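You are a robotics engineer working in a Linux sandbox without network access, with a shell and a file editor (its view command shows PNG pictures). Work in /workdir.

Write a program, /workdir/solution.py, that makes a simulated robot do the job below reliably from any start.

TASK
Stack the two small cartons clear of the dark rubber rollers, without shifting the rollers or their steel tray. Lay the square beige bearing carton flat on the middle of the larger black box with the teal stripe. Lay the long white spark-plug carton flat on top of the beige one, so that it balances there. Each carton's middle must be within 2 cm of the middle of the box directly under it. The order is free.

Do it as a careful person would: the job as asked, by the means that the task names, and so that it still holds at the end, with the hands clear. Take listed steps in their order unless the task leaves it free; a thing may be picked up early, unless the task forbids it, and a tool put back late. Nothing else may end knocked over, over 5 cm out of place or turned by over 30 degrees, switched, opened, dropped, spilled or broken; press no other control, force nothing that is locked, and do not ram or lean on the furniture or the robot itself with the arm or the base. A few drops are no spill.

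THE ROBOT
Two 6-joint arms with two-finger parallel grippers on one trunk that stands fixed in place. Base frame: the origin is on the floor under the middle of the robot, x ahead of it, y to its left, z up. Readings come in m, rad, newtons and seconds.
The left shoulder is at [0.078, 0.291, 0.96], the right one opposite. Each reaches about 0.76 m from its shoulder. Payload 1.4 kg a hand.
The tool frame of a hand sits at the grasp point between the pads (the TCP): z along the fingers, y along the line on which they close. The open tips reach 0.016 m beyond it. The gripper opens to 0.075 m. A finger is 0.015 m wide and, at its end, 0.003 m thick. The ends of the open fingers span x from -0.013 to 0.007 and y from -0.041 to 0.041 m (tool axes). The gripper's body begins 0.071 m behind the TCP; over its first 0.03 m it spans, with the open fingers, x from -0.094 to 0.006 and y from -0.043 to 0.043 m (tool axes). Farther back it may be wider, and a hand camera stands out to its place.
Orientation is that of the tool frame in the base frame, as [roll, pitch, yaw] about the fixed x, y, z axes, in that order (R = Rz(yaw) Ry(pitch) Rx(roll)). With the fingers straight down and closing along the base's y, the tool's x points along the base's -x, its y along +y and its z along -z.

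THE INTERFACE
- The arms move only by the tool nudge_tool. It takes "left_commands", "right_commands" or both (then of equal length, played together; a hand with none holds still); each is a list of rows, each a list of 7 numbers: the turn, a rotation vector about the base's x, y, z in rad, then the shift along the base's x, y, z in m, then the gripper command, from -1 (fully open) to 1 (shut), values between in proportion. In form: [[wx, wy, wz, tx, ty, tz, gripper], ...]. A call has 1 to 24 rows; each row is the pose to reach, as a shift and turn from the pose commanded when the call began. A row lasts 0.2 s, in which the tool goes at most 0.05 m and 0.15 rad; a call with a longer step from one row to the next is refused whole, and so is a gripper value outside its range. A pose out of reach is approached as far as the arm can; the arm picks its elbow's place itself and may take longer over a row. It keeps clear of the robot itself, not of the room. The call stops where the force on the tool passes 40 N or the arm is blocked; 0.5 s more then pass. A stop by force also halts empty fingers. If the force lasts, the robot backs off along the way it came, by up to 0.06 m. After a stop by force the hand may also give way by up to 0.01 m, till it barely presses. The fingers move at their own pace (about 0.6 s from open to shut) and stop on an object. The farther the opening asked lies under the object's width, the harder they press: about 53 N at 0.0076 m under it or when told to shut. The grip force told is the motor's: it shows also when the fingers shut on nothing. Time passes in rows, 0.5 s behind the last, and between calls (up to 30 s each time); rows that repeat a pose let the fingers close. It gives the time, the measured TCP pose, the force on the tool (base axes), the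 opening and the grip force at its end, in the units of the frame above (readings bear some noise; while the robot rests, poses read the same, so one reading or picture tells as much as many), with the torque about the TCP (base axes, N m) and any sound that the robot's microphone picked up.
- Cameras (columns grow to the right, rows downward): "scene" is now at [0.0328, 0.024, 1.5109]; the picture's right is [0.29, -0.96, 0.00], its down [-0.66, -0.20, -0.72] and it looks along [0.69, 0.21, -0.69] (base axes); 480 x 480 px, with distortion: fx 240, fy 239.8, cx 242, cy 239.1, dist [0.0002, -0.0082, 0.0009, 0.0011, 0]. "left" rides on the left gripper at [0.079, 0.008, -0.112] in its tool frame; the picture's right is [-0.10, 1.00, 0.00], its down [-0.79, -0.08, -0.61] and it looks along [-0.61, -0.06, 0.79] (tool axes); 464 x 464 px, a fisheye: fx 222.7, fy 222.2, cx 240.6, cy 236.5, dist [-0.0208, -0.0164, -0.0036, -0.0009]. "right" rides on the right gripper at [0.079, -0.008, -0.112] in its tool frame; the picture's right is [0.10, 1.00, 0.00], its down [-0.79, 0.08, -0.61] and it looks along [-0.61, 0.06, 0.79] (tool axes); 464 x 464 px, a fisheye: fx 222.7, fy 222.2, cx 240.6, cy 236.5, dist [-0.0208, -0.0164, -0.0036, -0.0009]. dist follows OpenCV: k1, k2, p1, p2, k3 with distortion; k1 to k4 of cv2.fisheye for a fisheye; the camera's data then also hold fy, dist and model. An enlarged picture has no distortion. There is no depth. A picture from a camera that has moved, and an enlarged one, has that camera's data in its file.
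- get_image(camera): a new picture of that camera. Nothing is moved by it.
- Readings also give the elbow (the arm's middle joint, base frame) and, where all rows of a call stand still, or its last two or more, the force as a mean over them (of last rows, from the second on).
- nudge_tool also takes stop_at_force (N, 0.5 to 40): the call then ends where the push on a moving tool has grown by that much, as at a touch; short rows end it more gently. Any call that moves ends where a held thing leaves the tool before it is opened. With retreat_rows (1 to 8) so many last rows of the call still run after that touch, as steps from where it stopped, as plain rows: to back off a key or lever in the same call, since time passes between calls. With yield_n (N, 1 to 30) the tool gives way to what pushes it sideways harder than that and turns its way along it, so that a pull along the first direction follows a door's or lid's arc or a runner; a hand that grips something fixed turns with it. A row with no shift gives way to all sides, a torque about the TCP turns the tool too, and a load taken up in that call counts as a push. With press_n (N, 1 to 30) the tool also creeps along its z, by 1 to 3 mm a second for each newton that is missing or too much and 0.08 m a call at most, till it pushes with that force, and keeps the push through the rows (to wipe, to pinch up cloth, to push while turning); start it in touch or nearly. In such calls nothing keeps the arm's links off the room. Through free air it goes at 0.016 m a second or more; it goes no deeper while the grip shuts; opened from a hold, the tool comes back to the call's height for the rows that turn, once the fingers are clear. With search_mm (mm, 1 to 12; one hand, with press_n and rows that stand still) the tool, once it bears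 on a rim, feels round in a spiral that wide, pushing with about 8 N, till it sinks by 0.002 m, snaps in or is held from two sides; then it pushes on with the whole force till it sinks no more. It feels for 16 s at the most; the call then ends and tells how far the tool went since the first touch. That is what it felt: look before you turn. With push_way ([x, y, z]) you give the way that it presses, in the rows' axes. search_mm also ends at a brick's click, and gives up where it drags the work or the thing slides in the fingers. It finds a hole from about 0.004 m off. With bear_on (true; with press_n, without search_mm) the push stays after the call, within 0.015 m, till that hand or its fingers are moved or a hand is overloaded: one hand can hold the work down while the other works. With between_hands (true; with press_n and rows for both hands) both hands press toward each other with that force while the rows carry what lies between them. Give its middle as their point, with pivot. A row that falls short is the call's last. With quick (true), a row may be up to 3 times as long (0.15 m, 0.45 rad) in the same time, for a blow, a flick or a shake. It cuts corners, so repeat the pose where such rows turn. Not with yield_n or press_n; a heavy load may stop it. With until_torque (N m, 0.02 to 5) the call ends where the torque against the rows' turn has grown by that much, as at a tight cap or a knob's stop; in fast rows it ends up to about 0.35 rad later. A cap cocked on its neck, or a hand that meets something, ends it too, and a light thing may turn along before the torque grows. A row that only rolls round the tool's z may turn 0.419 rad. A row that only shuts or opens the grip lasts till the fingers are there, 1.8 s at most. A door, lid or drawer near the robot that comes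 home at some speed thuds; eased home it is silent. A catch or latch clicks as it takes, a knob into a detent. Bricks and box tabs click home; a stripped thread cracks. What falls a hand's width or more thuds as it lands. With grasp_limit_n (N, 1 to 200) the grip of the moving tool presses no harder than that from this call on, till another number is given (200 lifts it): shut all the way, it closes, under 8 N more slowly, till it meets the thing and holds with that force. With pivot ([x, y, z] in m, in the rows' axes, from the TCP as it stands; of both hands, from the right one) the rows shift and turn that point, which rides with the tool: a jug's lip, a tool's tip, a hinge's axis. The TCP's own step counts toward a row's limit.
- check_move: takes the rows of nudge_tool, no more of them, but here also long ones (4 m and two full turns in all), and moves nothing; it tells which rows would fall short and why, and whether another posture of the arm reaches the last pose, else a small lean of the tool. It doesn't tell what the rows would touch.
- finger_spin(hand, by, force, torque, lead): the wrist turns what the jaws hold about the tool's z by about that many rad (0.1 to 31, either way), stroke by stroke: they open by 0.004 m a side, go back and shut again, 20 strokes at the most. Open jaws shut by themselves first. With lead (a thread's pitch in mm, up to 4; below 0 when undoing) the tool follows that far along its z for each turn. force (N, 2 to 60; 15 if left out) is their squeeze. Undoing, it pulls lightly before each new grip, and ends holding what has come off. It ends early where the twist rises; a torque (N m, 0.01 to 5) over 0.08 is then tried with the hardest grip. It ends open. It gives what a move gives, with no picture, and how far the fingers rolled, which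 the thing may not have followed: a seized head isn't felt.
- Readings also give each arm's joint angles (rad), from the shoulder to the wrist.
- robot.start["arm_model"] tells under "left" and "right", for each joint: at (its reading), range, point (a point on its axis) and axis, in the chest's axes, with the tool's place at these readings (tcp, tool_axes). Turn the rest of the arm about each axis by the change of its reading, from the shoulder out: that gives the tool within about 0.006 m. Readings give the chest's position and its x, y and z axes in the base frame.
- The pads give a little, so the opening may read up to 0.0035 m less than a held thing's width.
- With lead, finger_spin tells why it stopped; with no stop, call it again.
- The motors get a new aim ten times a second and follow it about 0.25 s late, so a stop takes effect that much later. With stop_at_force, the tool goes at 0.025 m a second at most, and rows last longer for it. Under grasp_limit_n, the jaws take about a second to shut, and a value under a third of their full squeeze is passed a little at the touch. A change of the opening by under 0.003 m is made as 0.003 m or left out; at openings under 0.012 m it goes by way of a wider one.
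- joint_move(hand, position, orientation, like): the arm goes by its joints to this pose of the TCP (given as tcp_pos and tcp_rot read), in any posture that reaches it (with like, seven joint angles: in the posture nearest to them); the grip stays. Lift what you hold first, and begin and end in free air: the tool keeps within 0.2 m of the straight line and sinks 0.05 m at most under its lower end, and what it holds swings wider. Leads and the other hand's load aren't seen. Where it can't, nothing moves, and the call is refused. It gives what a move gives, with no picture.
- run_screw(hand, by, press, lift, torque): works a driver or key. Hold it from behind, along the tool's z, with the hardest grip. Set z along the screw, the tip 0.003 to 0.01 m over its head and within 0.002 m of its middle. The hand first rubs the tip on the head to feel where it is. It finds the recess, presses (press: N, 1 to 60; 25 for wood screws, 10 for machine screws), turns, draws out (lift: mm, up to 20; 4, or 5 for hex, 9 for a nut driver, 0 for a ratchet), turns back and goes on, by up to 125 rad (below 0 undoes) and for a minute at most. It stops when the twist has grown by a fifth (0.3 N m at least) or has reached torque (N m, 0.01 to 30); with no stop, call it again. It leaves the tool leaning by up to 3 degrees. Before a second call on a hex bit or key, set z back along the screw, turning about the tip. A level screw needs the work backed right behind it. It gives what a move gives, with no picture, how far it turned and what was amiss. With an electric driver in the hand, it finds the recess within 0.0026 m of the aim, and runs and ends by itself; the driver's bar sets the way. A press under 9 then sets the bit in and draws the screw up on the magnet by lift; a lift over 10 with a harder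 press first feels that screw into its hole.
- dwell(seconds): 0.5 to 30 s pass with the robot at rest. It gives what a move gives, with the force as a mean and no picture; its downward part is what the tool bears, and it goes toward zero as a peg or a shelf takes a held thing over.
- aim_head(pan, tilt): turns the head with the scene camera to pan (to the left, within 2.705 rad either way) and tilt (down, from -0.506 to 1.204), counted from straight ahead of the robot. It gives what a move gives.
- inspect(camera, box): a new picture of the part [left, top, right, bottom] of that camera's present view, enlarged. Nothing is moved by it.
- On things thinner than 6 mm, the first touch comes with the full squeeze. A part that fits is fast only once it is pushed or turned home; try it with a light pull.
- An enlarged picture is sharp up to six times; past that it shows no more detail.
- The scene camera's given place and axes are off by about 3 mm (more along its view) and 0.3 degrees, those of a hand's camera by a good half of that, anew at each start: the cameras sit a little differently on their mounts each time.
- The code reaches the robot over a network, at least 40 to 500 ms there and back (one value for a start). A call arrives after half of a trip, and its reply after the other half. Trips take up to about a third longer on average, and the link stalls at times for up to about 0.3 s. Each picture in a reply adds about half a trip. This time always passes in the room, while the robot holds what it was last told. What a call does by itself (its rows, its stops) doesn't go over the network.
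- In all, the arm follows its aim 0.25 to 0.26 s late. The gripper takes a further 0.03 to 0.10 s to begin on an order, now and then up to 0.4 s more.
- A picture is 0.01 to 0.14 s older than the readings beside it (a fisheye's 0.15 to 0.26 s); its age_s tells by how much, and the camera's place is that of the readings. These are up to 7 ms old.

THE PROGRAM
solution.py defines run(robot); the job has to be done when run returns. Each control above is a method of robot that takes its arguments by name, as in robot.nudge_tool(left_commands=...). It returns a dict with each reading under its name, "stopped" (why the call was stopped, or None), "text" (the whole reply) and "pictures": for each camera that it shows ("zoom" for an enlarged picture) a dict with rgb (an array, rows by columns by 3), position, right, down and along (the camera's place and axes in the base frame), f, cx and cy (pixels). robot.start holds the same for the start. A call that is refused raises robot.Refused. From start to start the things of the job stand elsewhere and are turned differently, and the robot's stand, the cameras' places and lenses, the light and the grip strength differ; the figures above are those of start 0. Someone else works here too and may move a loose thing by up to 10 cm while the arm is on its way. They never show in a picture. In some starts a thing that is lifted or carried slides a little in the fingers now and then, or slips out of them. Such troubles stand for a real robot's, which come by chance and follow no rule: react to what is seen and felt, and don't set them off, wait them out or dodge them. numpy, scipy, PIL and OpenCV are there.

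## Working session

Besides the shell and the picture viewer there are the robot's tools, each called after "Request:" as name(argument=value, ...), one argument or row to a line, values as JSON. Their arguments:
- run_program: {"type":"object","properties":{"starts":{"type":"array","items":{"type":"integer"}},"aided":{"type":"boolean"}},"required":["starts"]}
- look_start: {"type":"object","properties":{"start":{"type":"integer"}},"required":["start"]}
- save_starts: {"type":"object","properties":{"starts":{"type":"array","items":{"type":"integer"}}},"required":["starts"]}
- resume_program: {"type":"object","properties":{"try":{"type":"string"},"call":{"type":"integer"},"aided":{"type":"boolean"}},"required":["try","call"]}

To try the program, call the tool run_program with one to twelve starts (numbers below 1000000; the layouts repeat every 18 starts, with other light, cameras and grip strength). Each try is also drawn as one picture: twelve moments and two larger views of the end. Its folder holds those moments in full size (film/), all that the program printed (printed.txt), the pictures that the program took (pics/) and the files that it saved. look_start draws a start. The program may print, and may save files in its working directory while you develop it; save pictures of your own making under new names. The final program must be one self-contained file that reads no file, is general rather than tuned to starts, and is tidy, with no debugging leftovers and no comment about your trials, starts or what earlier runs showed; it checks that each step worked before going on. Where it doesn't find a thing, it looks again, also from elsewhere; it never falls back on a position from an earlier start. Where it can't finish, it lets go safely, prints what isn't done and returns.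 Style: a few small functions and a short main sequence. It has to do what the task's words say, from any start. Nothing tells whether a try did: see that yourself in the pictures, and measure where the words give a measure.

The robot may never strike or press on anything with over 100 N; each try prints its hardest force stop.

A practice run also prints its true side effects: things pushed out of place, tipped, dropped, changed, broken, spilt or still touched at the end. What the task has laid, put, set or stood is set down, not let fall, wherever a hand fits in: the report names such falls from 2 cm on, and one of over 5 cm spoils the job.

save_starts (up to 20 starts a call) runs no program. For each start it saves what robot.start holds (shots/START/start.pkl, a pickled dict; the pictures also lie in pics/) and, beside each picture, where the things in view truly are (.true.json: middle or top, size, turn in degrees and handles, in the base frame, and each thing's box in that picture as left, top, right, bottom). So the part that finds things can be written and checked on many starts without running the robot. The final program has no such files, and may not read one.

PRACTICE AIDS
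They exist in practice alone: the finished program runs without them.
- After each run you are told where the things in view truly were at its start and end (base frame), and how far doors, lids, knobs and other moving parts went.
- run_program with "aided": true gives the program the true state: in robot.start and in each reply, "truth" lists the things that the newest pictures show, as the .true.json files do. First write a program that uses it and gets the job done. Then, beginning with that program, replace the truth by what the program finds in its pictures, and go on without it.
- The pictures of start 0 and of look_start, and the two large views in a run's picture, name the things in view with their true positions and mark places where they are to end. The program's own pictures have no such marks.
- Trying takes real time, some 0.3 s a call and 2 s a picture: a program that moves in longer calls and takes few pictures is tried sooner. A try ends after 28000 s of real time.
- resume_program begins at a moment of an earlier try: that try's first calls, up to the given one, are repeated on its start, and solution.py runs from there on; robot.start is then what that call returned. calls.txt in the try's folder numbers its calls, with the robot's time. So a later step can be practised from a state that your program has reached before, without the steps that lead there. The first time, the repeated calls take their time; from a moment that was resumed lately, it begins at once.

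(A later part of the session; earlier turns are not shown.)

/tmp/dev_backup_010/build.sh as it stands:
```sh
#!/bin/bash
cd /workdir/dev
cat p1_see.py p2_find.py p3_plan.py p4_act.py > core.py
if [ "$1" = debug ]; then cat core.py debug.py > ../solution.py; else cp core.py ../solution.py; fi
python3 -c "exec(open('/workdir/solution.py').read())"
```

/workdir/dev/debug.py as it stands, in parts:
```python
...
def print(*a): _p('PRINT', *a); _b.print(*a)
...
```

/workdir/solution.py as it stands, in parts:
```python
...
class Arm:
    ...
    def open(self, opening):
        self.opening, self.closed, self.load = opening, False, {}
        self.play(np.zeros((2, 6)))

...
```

```bash
cd /workdir; cat dev/p4_act.py
```

```text
# ---------------------------------------------------------------- acting

PARK = {"left": tool((0.20, 0.27, 1.0), 0, 0), "right": tool((0.22, -0.33, 1.0), 0, 0)}
READY = {"left": tool((0.33, 0.13, 1.0), -0.25, 0.5), "right": tool((0.33, -0.17, 1.0), 0.25, 0.5)}
SAFE_HEIGHT = TABLE_TOP + 0.16
CARRY_GAP = 0.022
GRIP_FORCE, TOUCH_FORCE = 12, 4
SAG = 0.02  # a free hand may stay this far under its command
TOUCHING, PRESSING = 0.012, 0.024  # this far over it, something may hold it up; this far, something does
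SLOW, STEADY, BRISK = 0.002, 0.012, 0.03  # paces, for each row
WIDE, NARROW = (0.01, 0.015, 0.02), (0.004,)  # how far a hand may be off: at first, and once measured
FROM_ABOVE = (0.012, 0.012, 0.0025, 0.01, 0.01, 0.05)  # spreads for one thing, with x along the hand's heading
FROM_CLOSE = (0.0015, 0.003, 0.003, 0.006, 0.006, 0.03)
SIGHTED = {"all": 0.38, "one": 0.35, "held": 0.4}  # least matches in a hand's view
ATTEMPTS = 12


class Arm:
    """One arm. Its true tool pose is the read one times an error, which the hand camera keeps measuring."""

    def __init__(self, robot, side):
        self.robot, self.side, self.reply = robot, side, robot.start
        self.error, self.opening, self.closed, self.load = np.eye(4), WIDEST, False, {}
        self.command = self.reading()[2, 3]  # the height that the hand has been told

    def reading(self):
        turn = Rotation.from_euler("xyz", self.reply[f"{self.side}_tcp_rot"]).as_rotvec()
        return pose(self.reply[f"{self.side}_tcp_pos"], turn)

    def place(self):
        return self.reading() @ self.error

    def lag(self):
        return self.reading()[2, 3] - self.command

    def width(self):
        return self.reply[f"{self.side}_width"]

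    def holds(self, name):
        if name not in self.load:
            return False
        across = SIZE[name][abs(self.load[name][1, :3]).argmax()]
        return across - 0.005 < self.width() < norm(SIZE[name][1:]) + 0.003

    def play(self, steps, **options):
        """Run rows of turns and shifts; gives why they were stopped, if they were."""
        grip = 1.0 if self.closed else 1 - 2 * float(self.opening) / WIDEST
        rows = [[*map(float, step), grip] for step in steps]
        self.reply = self.robot.nudge_tool(**{f"{self.side}_commands": rows}, **options)
        self.command = self.reading()[2, 3] if self.reply["stopped"] else self.command + rows[-1][5]
        return self.reply["stopped"]

    def move(self, goal, pace=STEADY):
        """Go straight to a pose, starting and stopping gently."""
        shift, turn = difference(self.reading(), goal @ inv(self.error))
        count = min(int(max(norm(shift) / pace, norm(turn) / 0.09)) + 1, 23)
        shares = np.sin(np.linspace(0, np.pi / 2, count + 1)[1:]) ** 2
        if self.play(np.outer([*shares, 1], np.r_[turn, shift])):
            raise Trouble(f"the {self.side} arm was {self.reply['stopped']}")

    def reach_out(self, goal):
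        """Bring the parked hand to a pose over the table, or short of it: a nearly straight arm would swing."""
        short = max(0.035 - posture(self, goal[None])[0][0], 0)
        self.move(READY[self.side], BRISK)
        self.move(pose(short * unit((SHOULDER[self.side] - goal[:3, 3]) * (1, 1, 0))) @ goal, BRISK)

    def glide(self, goal):
        """Go to a pose or somewhat over it, however the joints sag."""
        self.move(pose((0, 0, max(self.lag() + SAG, 0.005))) @ goal)

    def descend(self, goal, steered=True):
        """Come down to a pose by ever shorter steps, as the joints stick and slip.

        Unless steered, the hand keeps to its line but for sideways: a joint that has to turn back may let it drop.
        """
        for _ in range(10):
            offset = (self.place() - goal)[:3, 3]
            aside, height = offset @ goal[:3, 1], max(offset[2] / 2 - 0.004, 0)
            if offset[2] < 0.002 and abs(aside) < 0.002 and (norm(offset[:2]) < 0.005 or not steered):
                return
            if offset[2] < 0.006 and self.lag() > TOUCHING and not steered:
                return
            if not -2 * SAG < self.lag() < PRESSING:
                raise Trouble(f"the {self.side} hand has met something")
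            if steered:
                self.move(raised(goal, height))
            else:
                self.move(pose(-aside * goal[:3, 1]) @ raised(self.place(), min(height - offset[2], 0)), SLOW)

    def sink(self, depth):
        """Go down slowly, by that much at most, until the load bears on something."""
        self.play(np.outer(np.linspace(0, depth, 13)[1:], (0, 0, 0, 0, 0, -1)), stop_at_force=TOUCH_FORCE)

    def open(self, opening):
        self.opening, self.closed, self.load = opening, False, {}
        self.play(np.zeros((2, 6)))

    def shut(self):
        self.closed = True
        self.play(np.zeros((4, 6)), grasp_limit_n=GRIP_FORCE)

    def look(self):
        """The hand camera's view, in the tool's frame, once the arm has come to rest."""
        for _ in range(5):
            before = self.reading()
            self.play(np.zeros((1, 6)))
            if norm((self.reading() - before)[:3, 3]) < 0.0006:
                break
        return View(self.robot.get_image(camera=self.side)["pictures"][self.side], inv(self.reading()))

    def compare(self, view, world, names, frame, spread):
        """The move, in the tool frame, that takes the named things to where a view shows them; and its match."""
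        seen = {name: inv(self.place()) @ place for name, place in world.items()}
        fingers = [(pose((-0.04, y * (self.width() / 2 + 0.0125), -0.03)), (0.095, 0.025, 0.09)) for y in (-1, 1)]
        return fit([view], seen, frame, spread, fingers + boxes_of(self.load), names)

    def locate(self, view, world, names, reaches):
        """Correct the hand's error by where it sees the named things together; tells whether they were there."""
        for reach in reaches:
            move, match = self.compare(view, world, names, np.eye(4), reach * np.array([1, 1, 1, 6, 6, 6]))
            if match > SIGHTED["all"]:
                self.error = self.error @ inv(move)
                return True
        return False

    def sight(self, view, world, name, spread, limit):
        """The pose in which a view shows one thing; None if that is not within the limit of its place."""
        frame = inv(self.place()) @ levelled(self.place(), world[name][:3, 3])
        move, match = self.compare(view, world, [name], frame, spread)
        seen = self.place() @ move @ inv(self.place()) @ world[name]
        return seen if match > SIGHTED["one"] and norm((seen - world[name])[:3, 3]) < limit else None

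    def home_on(self, view, world, name):
        """Correct the hand's error by one thing, if it is there. That gives a shift, but too little to tell a turn."""
        seen = self.sight(view, world, name, FROM_CLOSE, 0.005)
        if seen is None:  # the whole table tells whether it is the hand that is off
            self.locate(view, world, list(world), NARROW)
            seen = self.sight(view, world, name, FROM_CLOSE, 0.009)
        if seen is not None:
            self.error = inv(self.reading()) @ pose((world[name] - seen)[:3, 3]) @ self.place()
        return seen is not None

    def park(self):
        """Take the hand out of the head's view. What it still holds is first lowered on to whatever is below."""
        if any(map(self.holds, self.load)):
            self.sink(0.12)
        if self.closed:
            self.open(self.opening)
        if self.place()[0, 3] > READY[self.side][0, 3]:
            self.move(raised(self.place(), max(SAFE_HEIGHT - self.place()[2, 3], 0.0)), 0.02)
            self.move(READY[self.side], BRISK)
        if norm(difference(self.reading(), PARK[self.side])[0]) > 0.03:
            self.move(PARK[self.side] @ self.error, BRISK)
        self.command = self.reading()[2, 3]


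def head_survey(robot, pan, tilt):
    """What the head camera finds on the table, and its view."""
    robot.aim_head(pan=pan, tilt=tilt)
    view = View(robot.get_image(camera="scene")["pictures"]["scene"])
    press, match = find(view, "press", (0.8, 0), (0.3, 0.42))
    if match < FOUND["press"]:
        return {}, view
    view = View(robot.inspect(camera="scene", box=pixel_box(view, work_middle(press), 0.34))["pictures"]["zoom"])
    press = find(view, "press", press[:2, 3], (0.06, 0.06))[0]
    world = {"press": press, "table": pose(press[:3, 3] + TABLE)}
    read_table(view, world)
    return world, view


def hand_views(arms, world, spot):
    """Views of a spot from each hand, in the base frame."""
    views, middle = [], work_middle(world["press"])
    x, y = middle[:2] + (spot - middle)[:2].clip((-0.1, -0.15), (0.02, 0.15))
    for arm, side in zip(arms, (1, -1)):
        arm.reach_out(tool((x - 0.07, y + 0.04 * side, SAFE_HEIGHT), -0.25 * side, 28 * DEG))
        view = arm.look()
        if arm.locate(view, world, [name for name in world if name not in CARTONS], WIDE):
            views.append(View(view.camera, arm.place() @ inv(arm.reading())))
        arm.park()
    return views


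def examine(arms, head, world, name):
    """The pose of a carton that may lie anyhow, from the head's view and the hands' together."""
    middle, boxes = work_middle(world["press"]), boxes_of(world, [name])
    hint = world[name] if name in world else find(head, name, middle, boxes=boxes)[0]
    views = [head, *hand_views(arms, world, hint[:3, 3])]
    for first in range(len(views)):
        if first:
            hint = find(views[first], name, middle, boxes=boxes)[0]
        leaning = find_tumbled(views[first:] + views[:first], world, name, hint[:3, 3])
        place, match = settle(views, world, name, *leaning, boxes)
        if match > FOUND["tumbled"] and len(views) > 1:
            return place
    raise Trouble(f"the {name} carton is not to be seen")


def survey(robot, arms, disturbed):
    """Where everything is. The hands help to look for what the head does not find and what may have tumbled."""
    world, head = {}, None
    for pan, tilt in ((0, 0.88), (0.2, 0.8), (-0.2, 0.95)):
        if len(world) < len(SIZE):
            world, head = max((world, head), head_survey(robot, pan, tilt), key=lambda found: len(found[0]))
    if world and not {"tray", "black"} <= set(world):
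        for view in hand_views(arms, world, work_middle(world["press"])):
            read_table(view, world)
    if not {"tray", "black"} <= set(world):
        raise Trouble("the tray or the black box is not to be seen")
    for name in CARTONS:
        if name not in world or disturbed and not rests_on(world, name):
            world[name] = examine(arms, head, world, name)
    return world


def approach(arm, world, name, grasp):
    """Come down to a grasp, steering by the hand camera until the fingers stand just over the carton."""
    for looks, height in enumerate((0.055, 0.025, 0.025, 0.025)):
        arm.descend(raised(grasp.place, height), steered=looks < 2)
        if not arm.home_on(arm.look(), world, name):
            raise Trouble(f"the {name} carton is not where it was")
        if looks and abs((inv(grasp.place) @ arm.place())[1, 3]) < 0.002:
            break
    arm.descend(grasp.place, steered=False)


def pick(plan, world):
    """Take a carton out of the world into the hand."""
    arm, name = plan.arm, plan.name
    above = raised(plan.grasp.place, 0.1)
    above[2, 3], arm.opening = max(above[2, 3], SAFE_HEIGHT), plan.grasp.opening
    arm.reach_out(above)
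    view = arm.look()
    if not arm.locate(view, world, list(world), WIDE):
        raise Trouble(f"the {arm.side} hand does not see the table as it was")
    world[name] = arm.sight(view, world, name, FROM_ABOVE, 0.015)
    if world[name] is None:
        raise Trouble(f"the {name} carton is not where it was")
    ways = product((0.5, 0), CHOICES)
    plans = (best_transfer([arm], world, name, plan.base, plan.spot, choices, care) for care, choices in ways)
    plan = next(filter(None, plans), None)
    if plan is None:
        raise Trouble(f"the {arm.side} arm has no room for the {name} carton")
    arm.opening = plan.grasp.opening
    approach(arm, world, name, plan.grasp)
    arm.shut()
    lay_at, arm.load = inv(arm.place()) @ world.pop(name), {name: plan.grasp.held}
    if not arm.holds(name):
        raise Trouble(f"the fingers missed the {name} carton")
    if arm.width() > SIZE[name][1] + 0.004:  # held by its edges, as it lay
        arm.load[name] = min(lay_at @ alike(name), key=lambda held: norm(held - plan.grasp.held))


def check_hold(arm, view, name):
    """Make sure that the carton is still in the hand, and measure how it has slid there."""
    if not arm.holds(name):
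        raise Trouble(f"the {name} carton is no longer in the hand")
    roll = 0.03 + 12 * max(arm.width() - SIZE[name][1], 0)
    move, match = fit([view], arm.load, arm.load[name], (0.006, 0.0015, 0.006, roll, 0, 0.03))
    if match > SIGHTED["held"]:
        arm.load[name] = move @ arm.load[name]


def watch(arm, world, name, base=None):
    """Take a look on the way: at the carton in the hand, at the table and, if one is named, at the base."""
    view = arm.look()
    check_hold(arm, view, name)
    arm.locate(view, world, list(world), NARROW)
    if base in BASE.values() and not arm.home_on(view, world, base):
        raise Trouble(f"the {base} box is not where it was")


def least_lift(arm, world, name, path):
    """How far a path has to be raised for the hand and its load to pass clear of everything."""
    obstacles, options = solids(world), []
    for height in np.arange(0.016, 0.12, 0.005):
        tools = raised(path, height)
        load = apply(tools @ arm.load[name], skin(name))
        gap = min(np.min(room(arm, tools, arm.width(), obstacles)), distance(load, obstacles).min())
        options.append((min(gap, CARRY_GAP), -height))
    return -max(options)[1]


def carry(arm, world, name, landing):
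    """Bring the carton over its landing in short stages, each as low as is safe."""
    stages, height = between(arm.place(), landing, 0.055), 0
    for here, there in zip(stages, stages[1:]):
        before, height = height, least_lift(arm, world, name, between(here, there, 0.01))
        if height > before:
            arm.glide(raised(here, height))
        watch(arm, world, name)
        arm.glide(raised(there, height))


def lay(arm, world, name, base, spot):
    """Set the held carton down on a spot of a box or of the table, and take the hand away."""
    def landing_for(care, near=None):
        cost, landing = best_landing(arm, world, name, arm.load[name], spot, care, near)
        if np.isinf(cost):
            raise Trouble(f"the {arm.side} arm has no room to lay the {name} carton")
        return landing

    landing = landing_for(0.5)
    carry(arm, world, name, landing)
    for height in (0.016, 0.005):
        watch(arm, world, name, base)
        landing = landing_for(0, landing)
        arm.descend(pose((0, 0, height)) @ landing)
    arm.sink(0.02)
    arm.open(OPENING[name])
    arm.move(raised(arm.place(), 0.05))


def spare_spot(arm, world, name, base):
    """Where the held carton can be put down on the table, well away from a base that may have moved."""
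    for spot in free_spots(world, name):
        clear = base == "table" or norm(spot - world[base][:3, 3]) > 0.22
        if clear and np.isfinite(best_landing(arm, world, name, arm.load[name], spot, 0.8)[0]):
            return spot
    raise Trouble(f"there is no place to put the {name} carton down")


def transfer(plan, world):
    """Carry out a Plan. If the carton cannot be laid as planned, it is put on the table."""
    pick(plan, world)
    try:
        lay(plan.arm, world, plan.name, plan.base, plan.spot)
    except Trouble:
        if plan.arm.holds(plan.name):
            lay(plan.arm, world, plan.name, "table", spare_spot(plan.arm, world, plan.name, plan.base))
        raise


def run(robot):
    arms, undone, disturbed = [Arm(robot, "left"), Arm(robot, "right")], CARTONS, False
    for attempt in range(ATTEMPTS + 1):
        try:
            for arm in arms:
                arm.park()
            world = survey(robot, arms, disturbed)
            undone = [name for name in CARTONS if not rests_on(world, name)]
            if not undone or attempt == ATTEMPTS:
                break
            transfer(next_step(arms, world), world)
        except (Trouble, robot.Refused) as trouble:
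            disturbed = True
            print(f"Looking again: {trouble}.")
    for name in undone:
        print(f"Not done: the {name} carton does not lie on the middle of the {BASE[name]} box.")
    if not undone:
        print("Both cartons are stacked on the black box.")
```

```bash
cd /workdir; cat runs/030_start81000/calls.txt | cut -c1-220; cat runs/030_start81000/printed.txt; cat dev/firstlast.py; cat dev/shiftcheck.py
```

```text
1 2.2 s nudge_tool
2 4.9 s nudge_tool
3 6.3 s aim_head
4 6.7 s get_image
5 8.2 s inspect
6 15.2 s nudge_tool
7 18.3 s nudge_tool
8 19.5 s nudge_tool
9 19.9 s get_image
10 23.2 s nudge_tool
11 24.8 s nudge_tool
12 26.1 s nudge_tool
13 27.2 s nudge_tool
14 27.8 s get_image
15 30.2 s nudge_tool
16 31.5 s nudge_tool
17 32.8 s nudge_tool
18 34.0 s nudge_tool
19 34.4 s get_image
20 37.8 s nudge_tool
21 39.9 s nudge_tool
22 41.6 s nudge_tool
23 44.8 s nudge_tool
24 47.4 s nudge_tool
25 48.6 s nudge_tool
26 49.0 s get_image
27 52.4 s nudge_tool
28 53.6 s nudge_tool
29 54.7 s nudge_tool
30 55.1 s get_image
31 58.6 s nudge_tool
32 59.8 s nudge_tool
33 60.2 s get_image
34 63.5 s nudge_tool
35 64.7 s nudge_tool
36 65.1 s get_image
37 68.5 s nudge_tool
38 69.6 s nudge_tool
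39 70.0 s get_image
40 73.1 s nudge_tool
41 74.5 s nudge_tool
42 75.9 s nudge_tool
43 77.0 s nudge_tool
44 77.4 s get_image
45 80.1 s nudge_tool
46 81.4 s nudge_tool
47 82.9 s nudge_tool
48 84.5 s nudge_tool
49 86.7 s nudge_tool
50 88.4 s nudge_tool
51 91.2 s nudge_tool
52 93.7 s nudge_tool
53 95.1 s aim_head
54 95.6 s get_image
55 97.2 s inspect
56 105.3 s nudge_tool
57 108.0 s nudge_tool
58 109.2 s nudge_tool
59 109.6 s get_image
60 113.0 s nudge_tool
61 114.7 s nudge_tool
62 116.0 s nudge_tool
63 117.2 s nudge_tool
64 118.3 s nudge_tool
65 118.7 s get_image
66 121.0 s nudge_tool
67 122.3 s nudge_tool
68 123.7 s nudge_tool
69 124.7 s nudge_tool
70 125.2 s get_image
71 128.7 s nudge_tool
72 130.8 s nudge_tool
73 134.5 s nudge_tool
74 136.7 s nudge_tool
75 137.8 s nudge_tool
76 138.4 s get_image
77 141.7 s nudge_tool
78 142.9 s nudge_tool
79 143.3 s get_image
80 146.6 s nudge_tool
81 147.8 s nudge_tool
82 148.2 s get_image
83 151.4 s nudge_tool
84 153.0 s nudge_tool
85 154.1 s nudge_tool
86 154.5 s get_image
87 157.8 s nudge_tool
88 159.0 s nudge_tool
89 159.4 s get_image
90 162.6 s nudge_tool
91 163.8 s nudge_tool
92 164.1 s get_image
93 167.1 s nudge_tool
94 168.6 s nudge_tool
95 170.0 s nudge_tool
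96 171.1 s nudge_tool
97 171.5 s get_image
98 174.2 s nudge_tool
99 176.4 s nudge_tool
100 177.9 s nudge_tool
101 180.1 s nudge_tool
102 181.6 s nudge_tool
103 184.3 s nudge_tool
104 186.9 s nudge_tool
105 188.3 s aim_head
106 188.7 s get_image
107 190.1 s inspect
Both cartons are stacked on the black box.
"""firstlast.py rundirs : first and last zoom side by side + difference -> /tmp/m.png"""
import sys, glob, cv2, numpy as np
rows=[]
for d in sys.argv[1:]:
    z=sorted(glob.glob(d+'/pics/*zoom.png')); a,b=cv2.imread(z[0]),cv2.imread(z[-1])
    b=cv2.resize(b,a.shape[1::-1]); h,w=a.shape[:2]
    crop=lambda im: cv2.resize(im[int(h*.25):int(h*.7),int(w*.2):int(w*.8)],None,fx=1.6,fy=1.6,interpolation=cv2.INTER_CUBIC)
    df=np.clip(128+2*(b.astype(int)-a),0,255).astype(np.uint8)
    r=np.hstack([crop(a),crop(b),crop(df)]); r=cv2.resize(r,(1380,int(r.shape[0]*1380/r.shape[1])))
    cv2.putText(r,d.split('_')[-1],(4,16),0,.55,(0,255,255),2); rows.append(r)
cv2.imwrite('/tmp/m.png',np.vstack(rows))
"""shiftcheck.py runglob... : shift of roller ends and tray front between first and last head zoom (mm)"""
import sys, glob, json, cv2, numpy as np
TRAY={**{k:(.57,-.04) for k in (0,4,5,7,8,10,13,14,17)},**{k:(.57,.01) for k in (1,12)},**{k:(.57,-.09) for k in (2,9,11,15)},**{k:(.62,-.09) for k in (3,6,16)}}
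tiles=[]
for d in sys.argv[1:]:
    n=int(d.split('start')[-1]); tx,ty=TRAY[n%18]
    z=sorted(glob.glob(d+'/pics/*zoom.png')); ims=[]
    for f in (z[0],z[-1]):
        c=json.load(open(f[:-3]+'json')); im=cv2.imread(f)
        # top-down picture of the plane z=.825, 0.5 mm a pixel
        ys,xs=np.meshgrid(ty+np.arange(.09,-.09,-.0005),tx+np.arange(.12,-.12,-.0005))
        P=np.dstack([xs,ys,np.full_like(xs,.825)])-c['position']; w=P@c['along']
        ims.append(cv2.remap(im,(c['cx']+c['f']*(P@c['right'])/w).astype('f4'),(c['cy']+c['f']*(P@c['down'])/w).astype('f4'),cv2.INTER_CUBIC))
    g=[cv2.GaussianBlur(i.mean(2).astype('f4'),(0,0),1.5) for i in ims]; g=[a-cv2.GaussianBlur(a,(0,0),8) for a in g]
    out=[]
    for name,(r0,r1,c0,c1) in dict(left=(300,400,70,128),right=(300,400,235,295),tray=(400,455,30,330)).items():
        R=cv2.matchTemplate(g[1][r0-20:r1+20,c0-20:c1+20],g[0][r0:r1,c0:c1],cv2.TM_CCOEFF_NORMED); i=np.unravel_index(R.argmax(),R.shape)
        out.append(f'{name} {np.hypot(i[0]-20,i[1]-20)/2:.1f}mm({R.max():.2f})')
    # the middle roller is hidden at first: its end is compared with the right one's in the last picture
    print(n,*out)
    t=cv2.resize(np.clip(ims[1]*1.5,0,255).astype('u1'),None,fx=.62,fy=.62); cv2.putText(t,str(n),(3,14),0,.5,(0,255,255),1); tiles.append(t)
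while len(tiles)%6: tiles.append(tiles[0]*0)
cv2.imwrite('/tmp/m.png',np.vstack([np.hstack(tiles[i:i+6]) for i in range(0,len(tiles),6)]))
```

```bash
cd /workdir; rm -f /tmp/m.png; python3 dev/firstlast.py runs/030_start81000; ls -la /tmp/m.png
```

```text
-rw-r--r-- 1 agent agent 704442 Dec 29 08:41 /tmp/m.png
```

View /tmp/m.png

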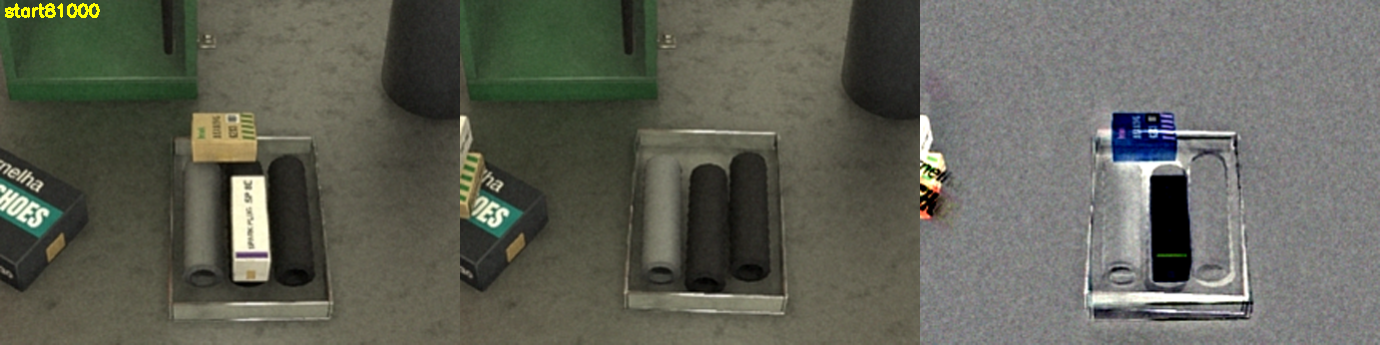

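```bash
cd /workdir; rm -f /tmp/m.png; python3 - <<'E'
import cv2,numpy as np,glob
d='runs/030_start81000/pics/'
z=[cv2.imread(f) for f in sorted(glob.glob(d+'*zoom.png'))]
h,w=z[0].shape[:2]
z=[cv2.resize(a,(w,h)) for a in z]
crop=lambda im: cv2.resize(im[int(h*.25):int(h*.7),int(w*.2):int(w*.8)],(460,345),interpolation=cv2.INTER_CUBIC)
df=lambda a,b: np.clip(128+2*(b.astype(int)-a),0,255).astype(np.uint8)
r1=np.hstack([crop(z[1]),crop(df(z[0],z[1])),crop(df(z[1],z[2]))])
fs=['011','017','023','032','037','041']
r2=np.hstack([cv2.imread(d+f+'_left.png')[:, 2:462] for f in fs[:3]])
r3=np.hstack([cv2.imread(d+f+'_left.png')[:, 2:462] for f in fs[3:]])
cv2.imwrite('/tmp/m.png',np.vstack([r1,r2,r3]))
E
cat dev/debug.py | head -80; cat dev/tr.sh
```

```text
# ======================================================= DEBUG WRAPPER (not in the final program)
import pickle as _pk, sys as _sys, traceback as _tb
np.set_printoptions(precision=1, suppress=True, linewidth=200)
_LOG, _VIEWS, _OUT = [], [], []
def _p(*a): _OUT.append(' '.join(str(x) for x in a))
_fit, _run, _settle = fit, run, settle
def _idx(view):
    if not any(v is view.camera for v in _VIEWS): _VIEWS.append(view.camera)
    return [i for i, v in enumerate(_VIEWS) if v is view.camera][0]
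def _ori(P): return Rotation.from_matrix(P[:3, :3]).as_euler('ZYX', degrees=True)
def fit(views, things, frame, spread, boxes=(), names=None):
    move, match = _fit(views, things, frame, spread, boxes, names)
    every, things, view = dict(things), {n: things[n] for n in names or things}, views[0]
    idx = _idx(view)
    who = _sys._getframe(1).f_code.co_name
    if who in ('best_fit', 'compare'): who = _sys._getframe(2).f_code.co_name
    if who in ('stack_in', 'find_tumbled'): who = 'find'
    _LOG.append(dict(kind='fit', who=who, view=idx, eye=view.eye, axes=view.axes, things=dict(things), frame=frame, spread=spread, boxes=list(boxes), move=move, match=match, every=every))
    if who != 'find':
        m = inv(frame) @ move @ frame
        _p(f'    v{idx} {who} {"+".join(things) if len(things)==1 else "all"} {match:.2f} d', m[:3, 3] * 1000, Rotation.from_matrix(m[:3, :3]).as_rotvec() / DEG)
    return move, match
_tumbled = find_tumbled
def find_tumbled(views, world, name, middle):
    place, match = _tumbled(views, world, name, middle); boxes = boxes_of(world, [name])
    for v in views: _LOG.append(dict(kind='find', view=_idx(v), eye=v.eye, axes=v.axes, things={name: place}, move=np.eye(4), match=match, who='tumbled'))
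    _LOG.append(dict(kind='tumbled', views=[(_idx(v), v.eye, v.axes) for v in views], name=name, middle=middle, boxes=boxes, place=place, match=match))
    _p(f'    TUMBLED v{[_idx(v) for v in views]} {name} {match:.2f}', place[:3, 3] * 1000, _ori(place))
    return place, match
_find = find
def find(view, name, *a, **k):
    place, match = _find(view, name, *a, **k)
    _LOG.append(dict(kind='find', view=len(_VIEWS) - 1, eye=view.eye, axes=view.axes, things={name: place}, move=np.eye(4), match=match, who='found'))
    _p(f'    v{len(_VIEWS)-1} find {name} {match:.2f}', place[:3, 3] * 1000, Rotation.from_matrix(place[:3, :3]).as_euler('ZYX', degrees=True))
    return place, match
_stack = stack_in
def stack_in(view, black, loose):
    n = len(_LOG); r = _stack(view, black, loose)
    _p('    stack', bool(r), *[f"{k} {max([e['match'] for e in _LOG[n:] if k in e['things']], default=0):.2f}" for k in CARTONS], f'loose {loose:.2f}')
    return r
_survey = survey
def survey(*a):
    w = _survey(*a)
    _LOG.append(dict(kind='world', world=dict(w)))
    _p('WORLD', *[f'{n} {w[n][:3, 3] * 1000} {_ori(w[n]).round() if n in CARTONS else ""}' for n in w if n not in ('table', 'press')])
    return w
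_next = next_step
def next_step(arms, world):
    s = _next(arms, world)
    _p('STEP', (s.arm.side, s.name, s.spot * 1000), s.base, f'cost {s.grasp.cost:.1f} open {s.grasp.opening*1000:.0f} rel', _ori(inv(world[s.name]) @ s.grasp.place @ s.grasp.held), *[f'{a.side} err {a.error[:3,3]*1000} {Rotation.from_matrix(a.error[:3, :3]).as_rotvec() / DEG}' for a in arms])
    return s
_move = Arm.move
def _mv(self, goal, *a, **k):
    n = self.robot.n
    try: _move(self, goal, *a, **k)
    finally:
        s, t = difference(goal, self.place())
        _p(f'  {self.reply["clock"]:.0f}s #{self.robot.n} {self.side[0]} {_sys._getframe(2 if _sys._getframe(1).f_code.co_name in ("glide", "descend", "reach_out") else 1).f_code.co_name} to', goal[:3, 3] * 1000, f'hd {np.degrees(np.arctan2(-goal[0,1],goal[1,1])):.0f} tl {np.degrees(np.arccos(-goal[2,2])):.0f} x{self.robot.n-n} off', s * 1000, f'{norm(t)/DEG:.1f} lag {self.lag()*1000:.0f} w {self.width()*1000:.1f} F', np.array(self.reply[self.side + '_force']))
Arm.move = _mv
class _Spy:
    def __init__(self, robot): self.robot, self.start, self.Refused, self.n = robot, robot.start, robot.Refused, 0
    def __getattr__(self, name):
        def call(**k):
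            r = getattr(self.robot, name)(**k); self.n += 1
            _LOG.append(dict(kind='call', name=name, args=k, n=self.n, reply={a: b for a, b in r.items() if a != 'pictures'}))
            if r.get('stopped'): _p('  STOPPED', r['stopped'])
            if 'stop_at_force' in k:
                h = [x for x in k if 'commands' in x][0].split('_')[0]; _p('  sink', (np.array(r[h + '_tcp_pos']) - self.last[h + '_tcp_pos']) * 1000, 'F', np.array(self.last[h + '_force']), np.array(r[h + '_force']))
            if 'clock' in r: self.last = r
            for line in r['text'].split('\n'):
                if 'sound' in line or 'heard' in line: _p('  ', line)
            if 'grasp_limit_n' in k:
                h = [x for x in k if 'commands' in x][0].split('_')[0]; _p('  shut', r[h + '_width'], r[h + '_grasp_force'])
            if r.get('truth') and name == 'get_image' and (k['camera'] != 'scene' or True):
                _p('      truth', *[f'{t["name"][:5]} {np.array(t["centre"])*1000} {t["yaw"]:.0f}/{t["tilt"]}' for t in r['truth'] if t['name'][:5] in ('beari', 'spark', 'brake')])
            return r
        return call
# injected drops: the fingers open for a moment in a random stage of a carry
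#!/bin/bash
# tr.sh rundir from to : condensed trace
grep -v ' find \| settle \| park to' $1/trace.txt | sed -n "${2:-1},${3:-999}p" | sed 's/  */ /g; s/\[ /[/g; s/\. / /g; s/\.\]/]/g; s/stopped in row//; s/the commanded pose is now the measured one//' | cut -c1-200
```

View /tmp/m.png

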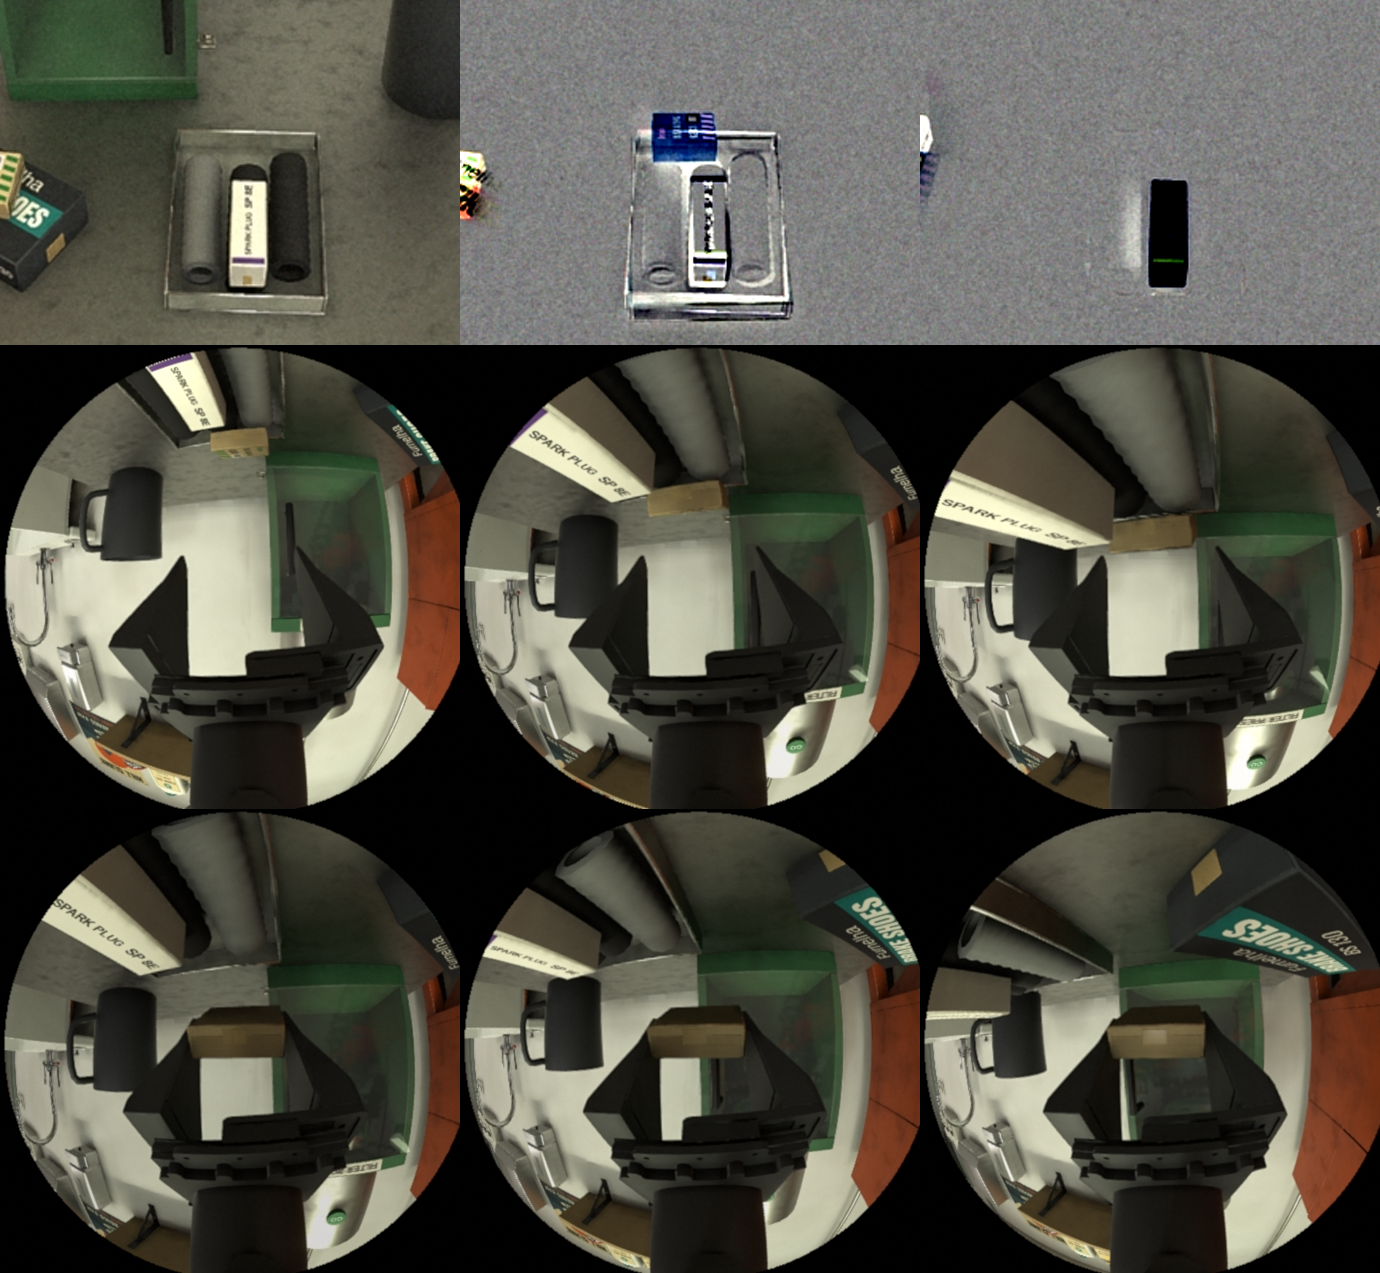

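```bash
cd /workdir; sed -n 80,140p dev/debug.py; cat dev/build.sh; sed -i "s/in ('beari', 'spark', 'brake')\])/in ('beari', 'spark', 'brake') or 'tray' in t['name'] or 'roller' in t['name']])/" dev/debug.py; python3 -c "
import json
print(json.dumps(json.load(open('shots/0/pics/000_scene.true.json')),indent=0)[:3000])" 2>/dev/null | tr '\n' ' ' | cut -c1-2500; cd dev; ./build.sh debug; wc -l ../solution.py
```

```text
# injected drops: the fingers open for a moment in a random stage of a carry
_DROP = {}
_carry, _play = carry, Arm.play
def carry(arm, world, name, landing):
    if _DROP['left'].get(name, 0) > 0 and landing[2, 3] > .835:
        _DROP['left'][name] -= 1
        _DROP['at'] = _DROP['rng'].uniform(0.02, _DROP_UPTO) * norm((landing - arm.place())[:2, 3]); _DROP['from'] = arm.reading()[:3, 3]
    _carry(arm, world, name, landing)
    _DROP.pop('at', None)
def _pl(self, steps, **options):
    if 'at' in _DROP and self.load:
        gone = norm((self.reading()[:3, 3] + np.asarray(steps)[:, 3:] - _DROP['from'])[:, :2], axis=1)
        if gone.max() > _DROP['at']:
            k = int(np.argmax(gone > _DROP.pop('at'))); steps = [*steps, steps[-1], steps[-1], steps[-1], steps[-1]]
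            rows = [[*map(float, s), 1 - 2 * min(self.width() + .014, .075) / .075 if k <= i < k + 3 else 1.0] for i, s in enumerate(steps)]
            _p('  INJECTED DROP row', k)
            self.reply = self.robot.nudge_tool(**{f"{self.side}_commands": rows}); self.command = self.reading()[2, 3]
            return self.reply['stopped']
    return _play(self, steps, **options)
Arm.play = _pl
# simulated moves by someone else: the belief is shifted instead of the thing
_pick, _approach = pick, approach
def _shift(world, names):
    r = _DROP['rng']
    for _ in range(100):
        a = r.uniform(0, 7); d = r.uniform(0.02, 0.1) * np.array([np.cos(a), np.sin(a), 0])
        new = {n: pose(d) @ world[n] for n in names}
        if all(distance(apply(new[n], skin(n)), solids(world, [*names, 'table'])).min() > (0.01 if 'black' in names else -0.012) for n in names): break
    world.update(new); _p('  INJECTED MOVE', names, d * 1000); return d
def pick(plan, world):
    mode = _DROP['moves'].get(plan.name) if plan.base != 'table' else None
    names = ['black'] + ['beige'] * (plan.name == 'white')
    if mode == 'before': plan.spot[:] += _shift(world, names); _DROP['moves'].pop(plan.name)
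    if mode == 'self': _shift(world, [plan.name]); _DROP['moves'].pop(plan.name)
    _pick(plan, world)
    if mode == 'after': plan.spot[:] += _shift(world, names); _DROP['moves'].pop(plan.name)
def approach(arm, world, name, grasp):
    if _DROP['moves'].get(name) == 'late':
        _DROP['moves'].pop(name); grasp.place[:3, 3] += _shift(world, [name])
    _approach(arm, world, name, grasp)
import builtins as _b
def print(*a): _p('PRINT', *a); _b.print(*a)
def run(robot):
    _DROP.update(left=dict(_DROPS), rng=np.random.default_rng(int(abs(robot.start.get('pictures', {}).get('scene', {'position': [0]})['position'][0]) * 1e7) + _SALT))
    _DROP['moves'] = {n: _DROP['rng'].choice(['before', 'after', 'self', 'late']) for n in CARTONS} if _MOVES else {}; _p('MOVES', _DROP['moves'])
    try: _run(_Spy(robot))
    except Exception: _p(_tb.format_exc()); raise
    finally:
        open('trace.txt', 'w').write('\n'.join(_OUT) + '\n')
        _pk.dump((_LOG, _VIEWS), open('log.pkl', 'wb'))
#!/bin/bash
# build.sh [debug [whitedrops beigedrops salt upto moves]]
cd /workdir/dev
cat p1_see.py p2_find.py p3_plan.py p4_act.py > core.py
if [ "$1" = debug ]; then (cat core.py; echo "_DROPS, _SALT, _DROP_UPTO, _MOVES = dict(white=${2:-0}, beige=${3:-0}), ${4:-0}, ${5:-0.75}, ${6:-0}"; cat debug.py) > ../solution.py; else cp core.py ../solution.py; fi
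python3 -c "exec(open('/workdir/solution.py').read())"
{ "time_s": 0.0, "things": [ { "name": "bearing box", "centre": [ 0.643, -0.022, 0.842 ], "size": [ 0.055, 0.055, 0.02 ], "yaw": 0.0, "tilt": 20, "foot_top_z": [ 0.823, 0.86 ], "box": [ 294, 256, 311, 271 ] }, { "name": "brake shoe box", "centre": [ 0.585, 0.178, 0.82 ], "size": [ 0.14, 0.09, 0.04 ], "yaw": -124.0, "tilt": 0, "foot_top_z": [ 0.8, 0.84 ], "box": [ 233, 253, 268, 284 ] }, { "name": "spark plug box", "centre": [ 0.537, -0.04, 0.85 ], "size": [ 0.085, 0.028, 0.028 ], "yaw": 0.0, "tilt": 0, "foot_top_z": [ 0.836, 0.864 ], "box": [ 299, 273, 311, 300 ] }, { "name": "blast air valve", "centre": [ 0.338, 0.43, 0.935 ], "handles": [ [ 0.335, 0.43, 0.911 ] ], "moves": "turns", "axis": [ -1.0, 0.0, 0.0 ], "pivot": [ 0.36, 0.43, 0.96 ], "now": -0.0, "shut_open": [ 0.0, 90.0 ], "box": [ 138, 287, 146, 295 ] }, { "name": "handlebar grip", "centre": [ 0.57, -0.003, 0.819 ], "size": [ 0.12, 0.033, 0.033 ], "yaw": 0.0, "tilt": 0, "foot_top_z": [ 0.803, 0.836 ], "box": [ 286, 266, 301, 298 ] }, { "name": "handlebar grip", "centre": [ 0.57, -0.04, 0.819 ], "size": [ 0.12, 0.033, 0.033 ], "yaw": 0.0, "tilt": 0, "foot_top_z": [ 0.803, 0.836 ], "box": [ 297, 269, 311, 300 ] }, { "name": "steel parts tray", "centre": [ 0.57, -0.04, 0.812 ], "size": [ 0.18, 0.13, 0.025 ], "yaw": 0.0, "tilt": 0, "foot_top_z": [ 0.8, 0.825 ], "box": [ 281, 260, 325, 313 ] }, { "name": "handlebar grip", "centre": [ 0.57, -0.077, 0.819 ], "size": [ 0.12, 0.033, 0.033 ], "yaw": 0.0, "tilt": 0, "foot_top_z": [ 0.803, 0.836 ], "box": [ 309, 271, 321, 303 ] }, { "name": "filter press door", "centre": [ 0.724, 0.087, 0.934 ], "handles": [ [ 0.692, 0.025, 0.94 ] ], "moves": "turns", "axis": [ 0.0, 0.0, -1.0 ], "pivot": [ 0.725, 0.182, 0.9 ], "now": 0.0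, "shut_open": [ 0.0, 110.0 ], "box": [ 256, 197, 308, 248 ] } ] } 
1085 ../solution.py
```

```bash
cd /workdir; sed -i "s/ or 'roller' in t\['name'\]\]/ or 'handlebar' in t['name']]/" dev/debug.py; grep -n "handlebar" dev/debug.py | cut -c1-250; cd dev; ./build.sh debug
```

```text
77:                _p('      truth', *[f'{t["name"][:5]} {np.array(t["centre"])*1000} {t["yaw"]:.0f}/{t["tilt"]}' for t in r['truth'] if t['name'][:5] in ('beari', 'spark', 'brake') or 'tray' in t['name'] or 'handlebar' in t['name']])
```

Request:
run_program(
  starts=[81000,81006],
  aided=true,
)

```text
start 81000: the program ran to its end; ended at 192 s after 108 calls; force stops 0; side effects: none; picture: runs/031_start81000/film.png
truly, at the start (base frame, m): bearing box middle [0.643, -0.022, 0.842], turned 0.0 degrees; brake shoe box middle [0.585, 0.178, 0.82], turned -124.0 degrees; spark plug box middle [0.537, -0.04, 0.85], turned 0.0 degrees; blast air valve middle [0.338, 0.43, 0.935], turned to -0.0 degrees (shut 0.0, open 90.0); handlebar grip middle [0.57, -0.077, 0.819], turned 0.0 degrees; handlebar grip middle [0.57, -0.04, 0.819], turned 0.0 degrees; steel parts tray middle [0.57, -0.04, 0.812], turned 0.0 degrees; handlebar grip middle [0.57, -0.003, 0.819], turned 0.0 degrees; filter press door middle [0.724, 0.087, 0.934], turned to 0.0 degrees (shut 0.0, open 110.0)
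truly, at the end (base frame, m): bearing box middle [0.585, 0.177, 0.85], turned 0.0 degrees; brake shoe box middle [0.585, 0.178, 0.82], turned -124.0 degrees; spark plug box middle [0.584, 0.179, 0.874], turned -10.0 degrees
truly, parts that move: blast air valve turns from 0 (shut) to 90 (open) degrees: -0 at the start, -0 to -0 on the way, -0 at the end; filter press door turns from 0 (shut) to 110 (open) degrees: 0 at the start, 0 to 0 on the way, 0 at the end; filter press key slides from 0 (shut) to 4 (open) mm: -0 at the start, -0 to -0 on the way, -0 at the end; filter press ram slides from 0 (shut) to 155 (open) mm: 0 at the start, 0 to 0 on the way, 0 at the end; waste oil bucket handle turns from 93 (shut) to -93 (open) degrees: 93 at the start, 93 to 93 on the way, 93 at the end
Both cartons are stacked on the black box.

start 81006: the program ran to its end; ended at 244 s after 154 calls; force stops 0; side effects: none; picture: runs/031_start81006/film.png
truly, at the start (base frame, m): bearing box middle [0.693, -0.072, 0.842], turned 0.0 degrees; brake shoe box middle [0.626, 0.066, 0.82], turned -91.0 degrees; spark plug box middle [0.587, -0.09, 0.85], turned 0.0 degrees; blast air valve middle [0.388, 0.38, 0.935], turned to -0.0 degrees (shut 0.0, open 90.0); handlebar grip middle [0.62, -0.127, 0.819], turned 0.0 degrees; handlebar grip middle [0.62, -0.09, 0.819], turned 0.0 degrees; steel parts tray middle [0.62, -0.09, 0.812], turned 0.0 degrees; handlebar grip middle [0.62, -0.053, 0.819], turned 0.0 degrees
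truly, at the end (base frame, m): bearing box middle [0.625, 0.066, 0.85], turned 10.0 degrees; brake shoe box middle [0.626, 0.066, 0.82], turned -91.0 degrees; spark plug box middle [0.622, 0.063, 0.874], turned 28.0 degrees; blast air valve middle [0.388, 0.38, 0.935], turned to -0.0 degrees (shut 0.0, open 90.0)
truly, parts that move: blast air valve turns from 0 (shut) to 90 (open) degrees: -0 at the start, -0 to -0 on the way, -0 at the end; filter press door turns from 0 (shut) to 110 (open) degrees: 0 at the start, 0 to 0 on the way, 0 at the end; filter press key slides from 0 (shut) to 4 (open) mm: -0 at the start, -0 to -0 on the way, -0 at the end; filter press ram slides from 0 (shut) to 155 (open) mm: 0 at the start, 0 to 0 on the way, 0 at the end; waste oil bucket handle turns from 93 (shut) to -93 (open) degrees: 93 at the start, 93 to 93 on the way, 93 at the end
Both cartons are stacked on the black box.
```

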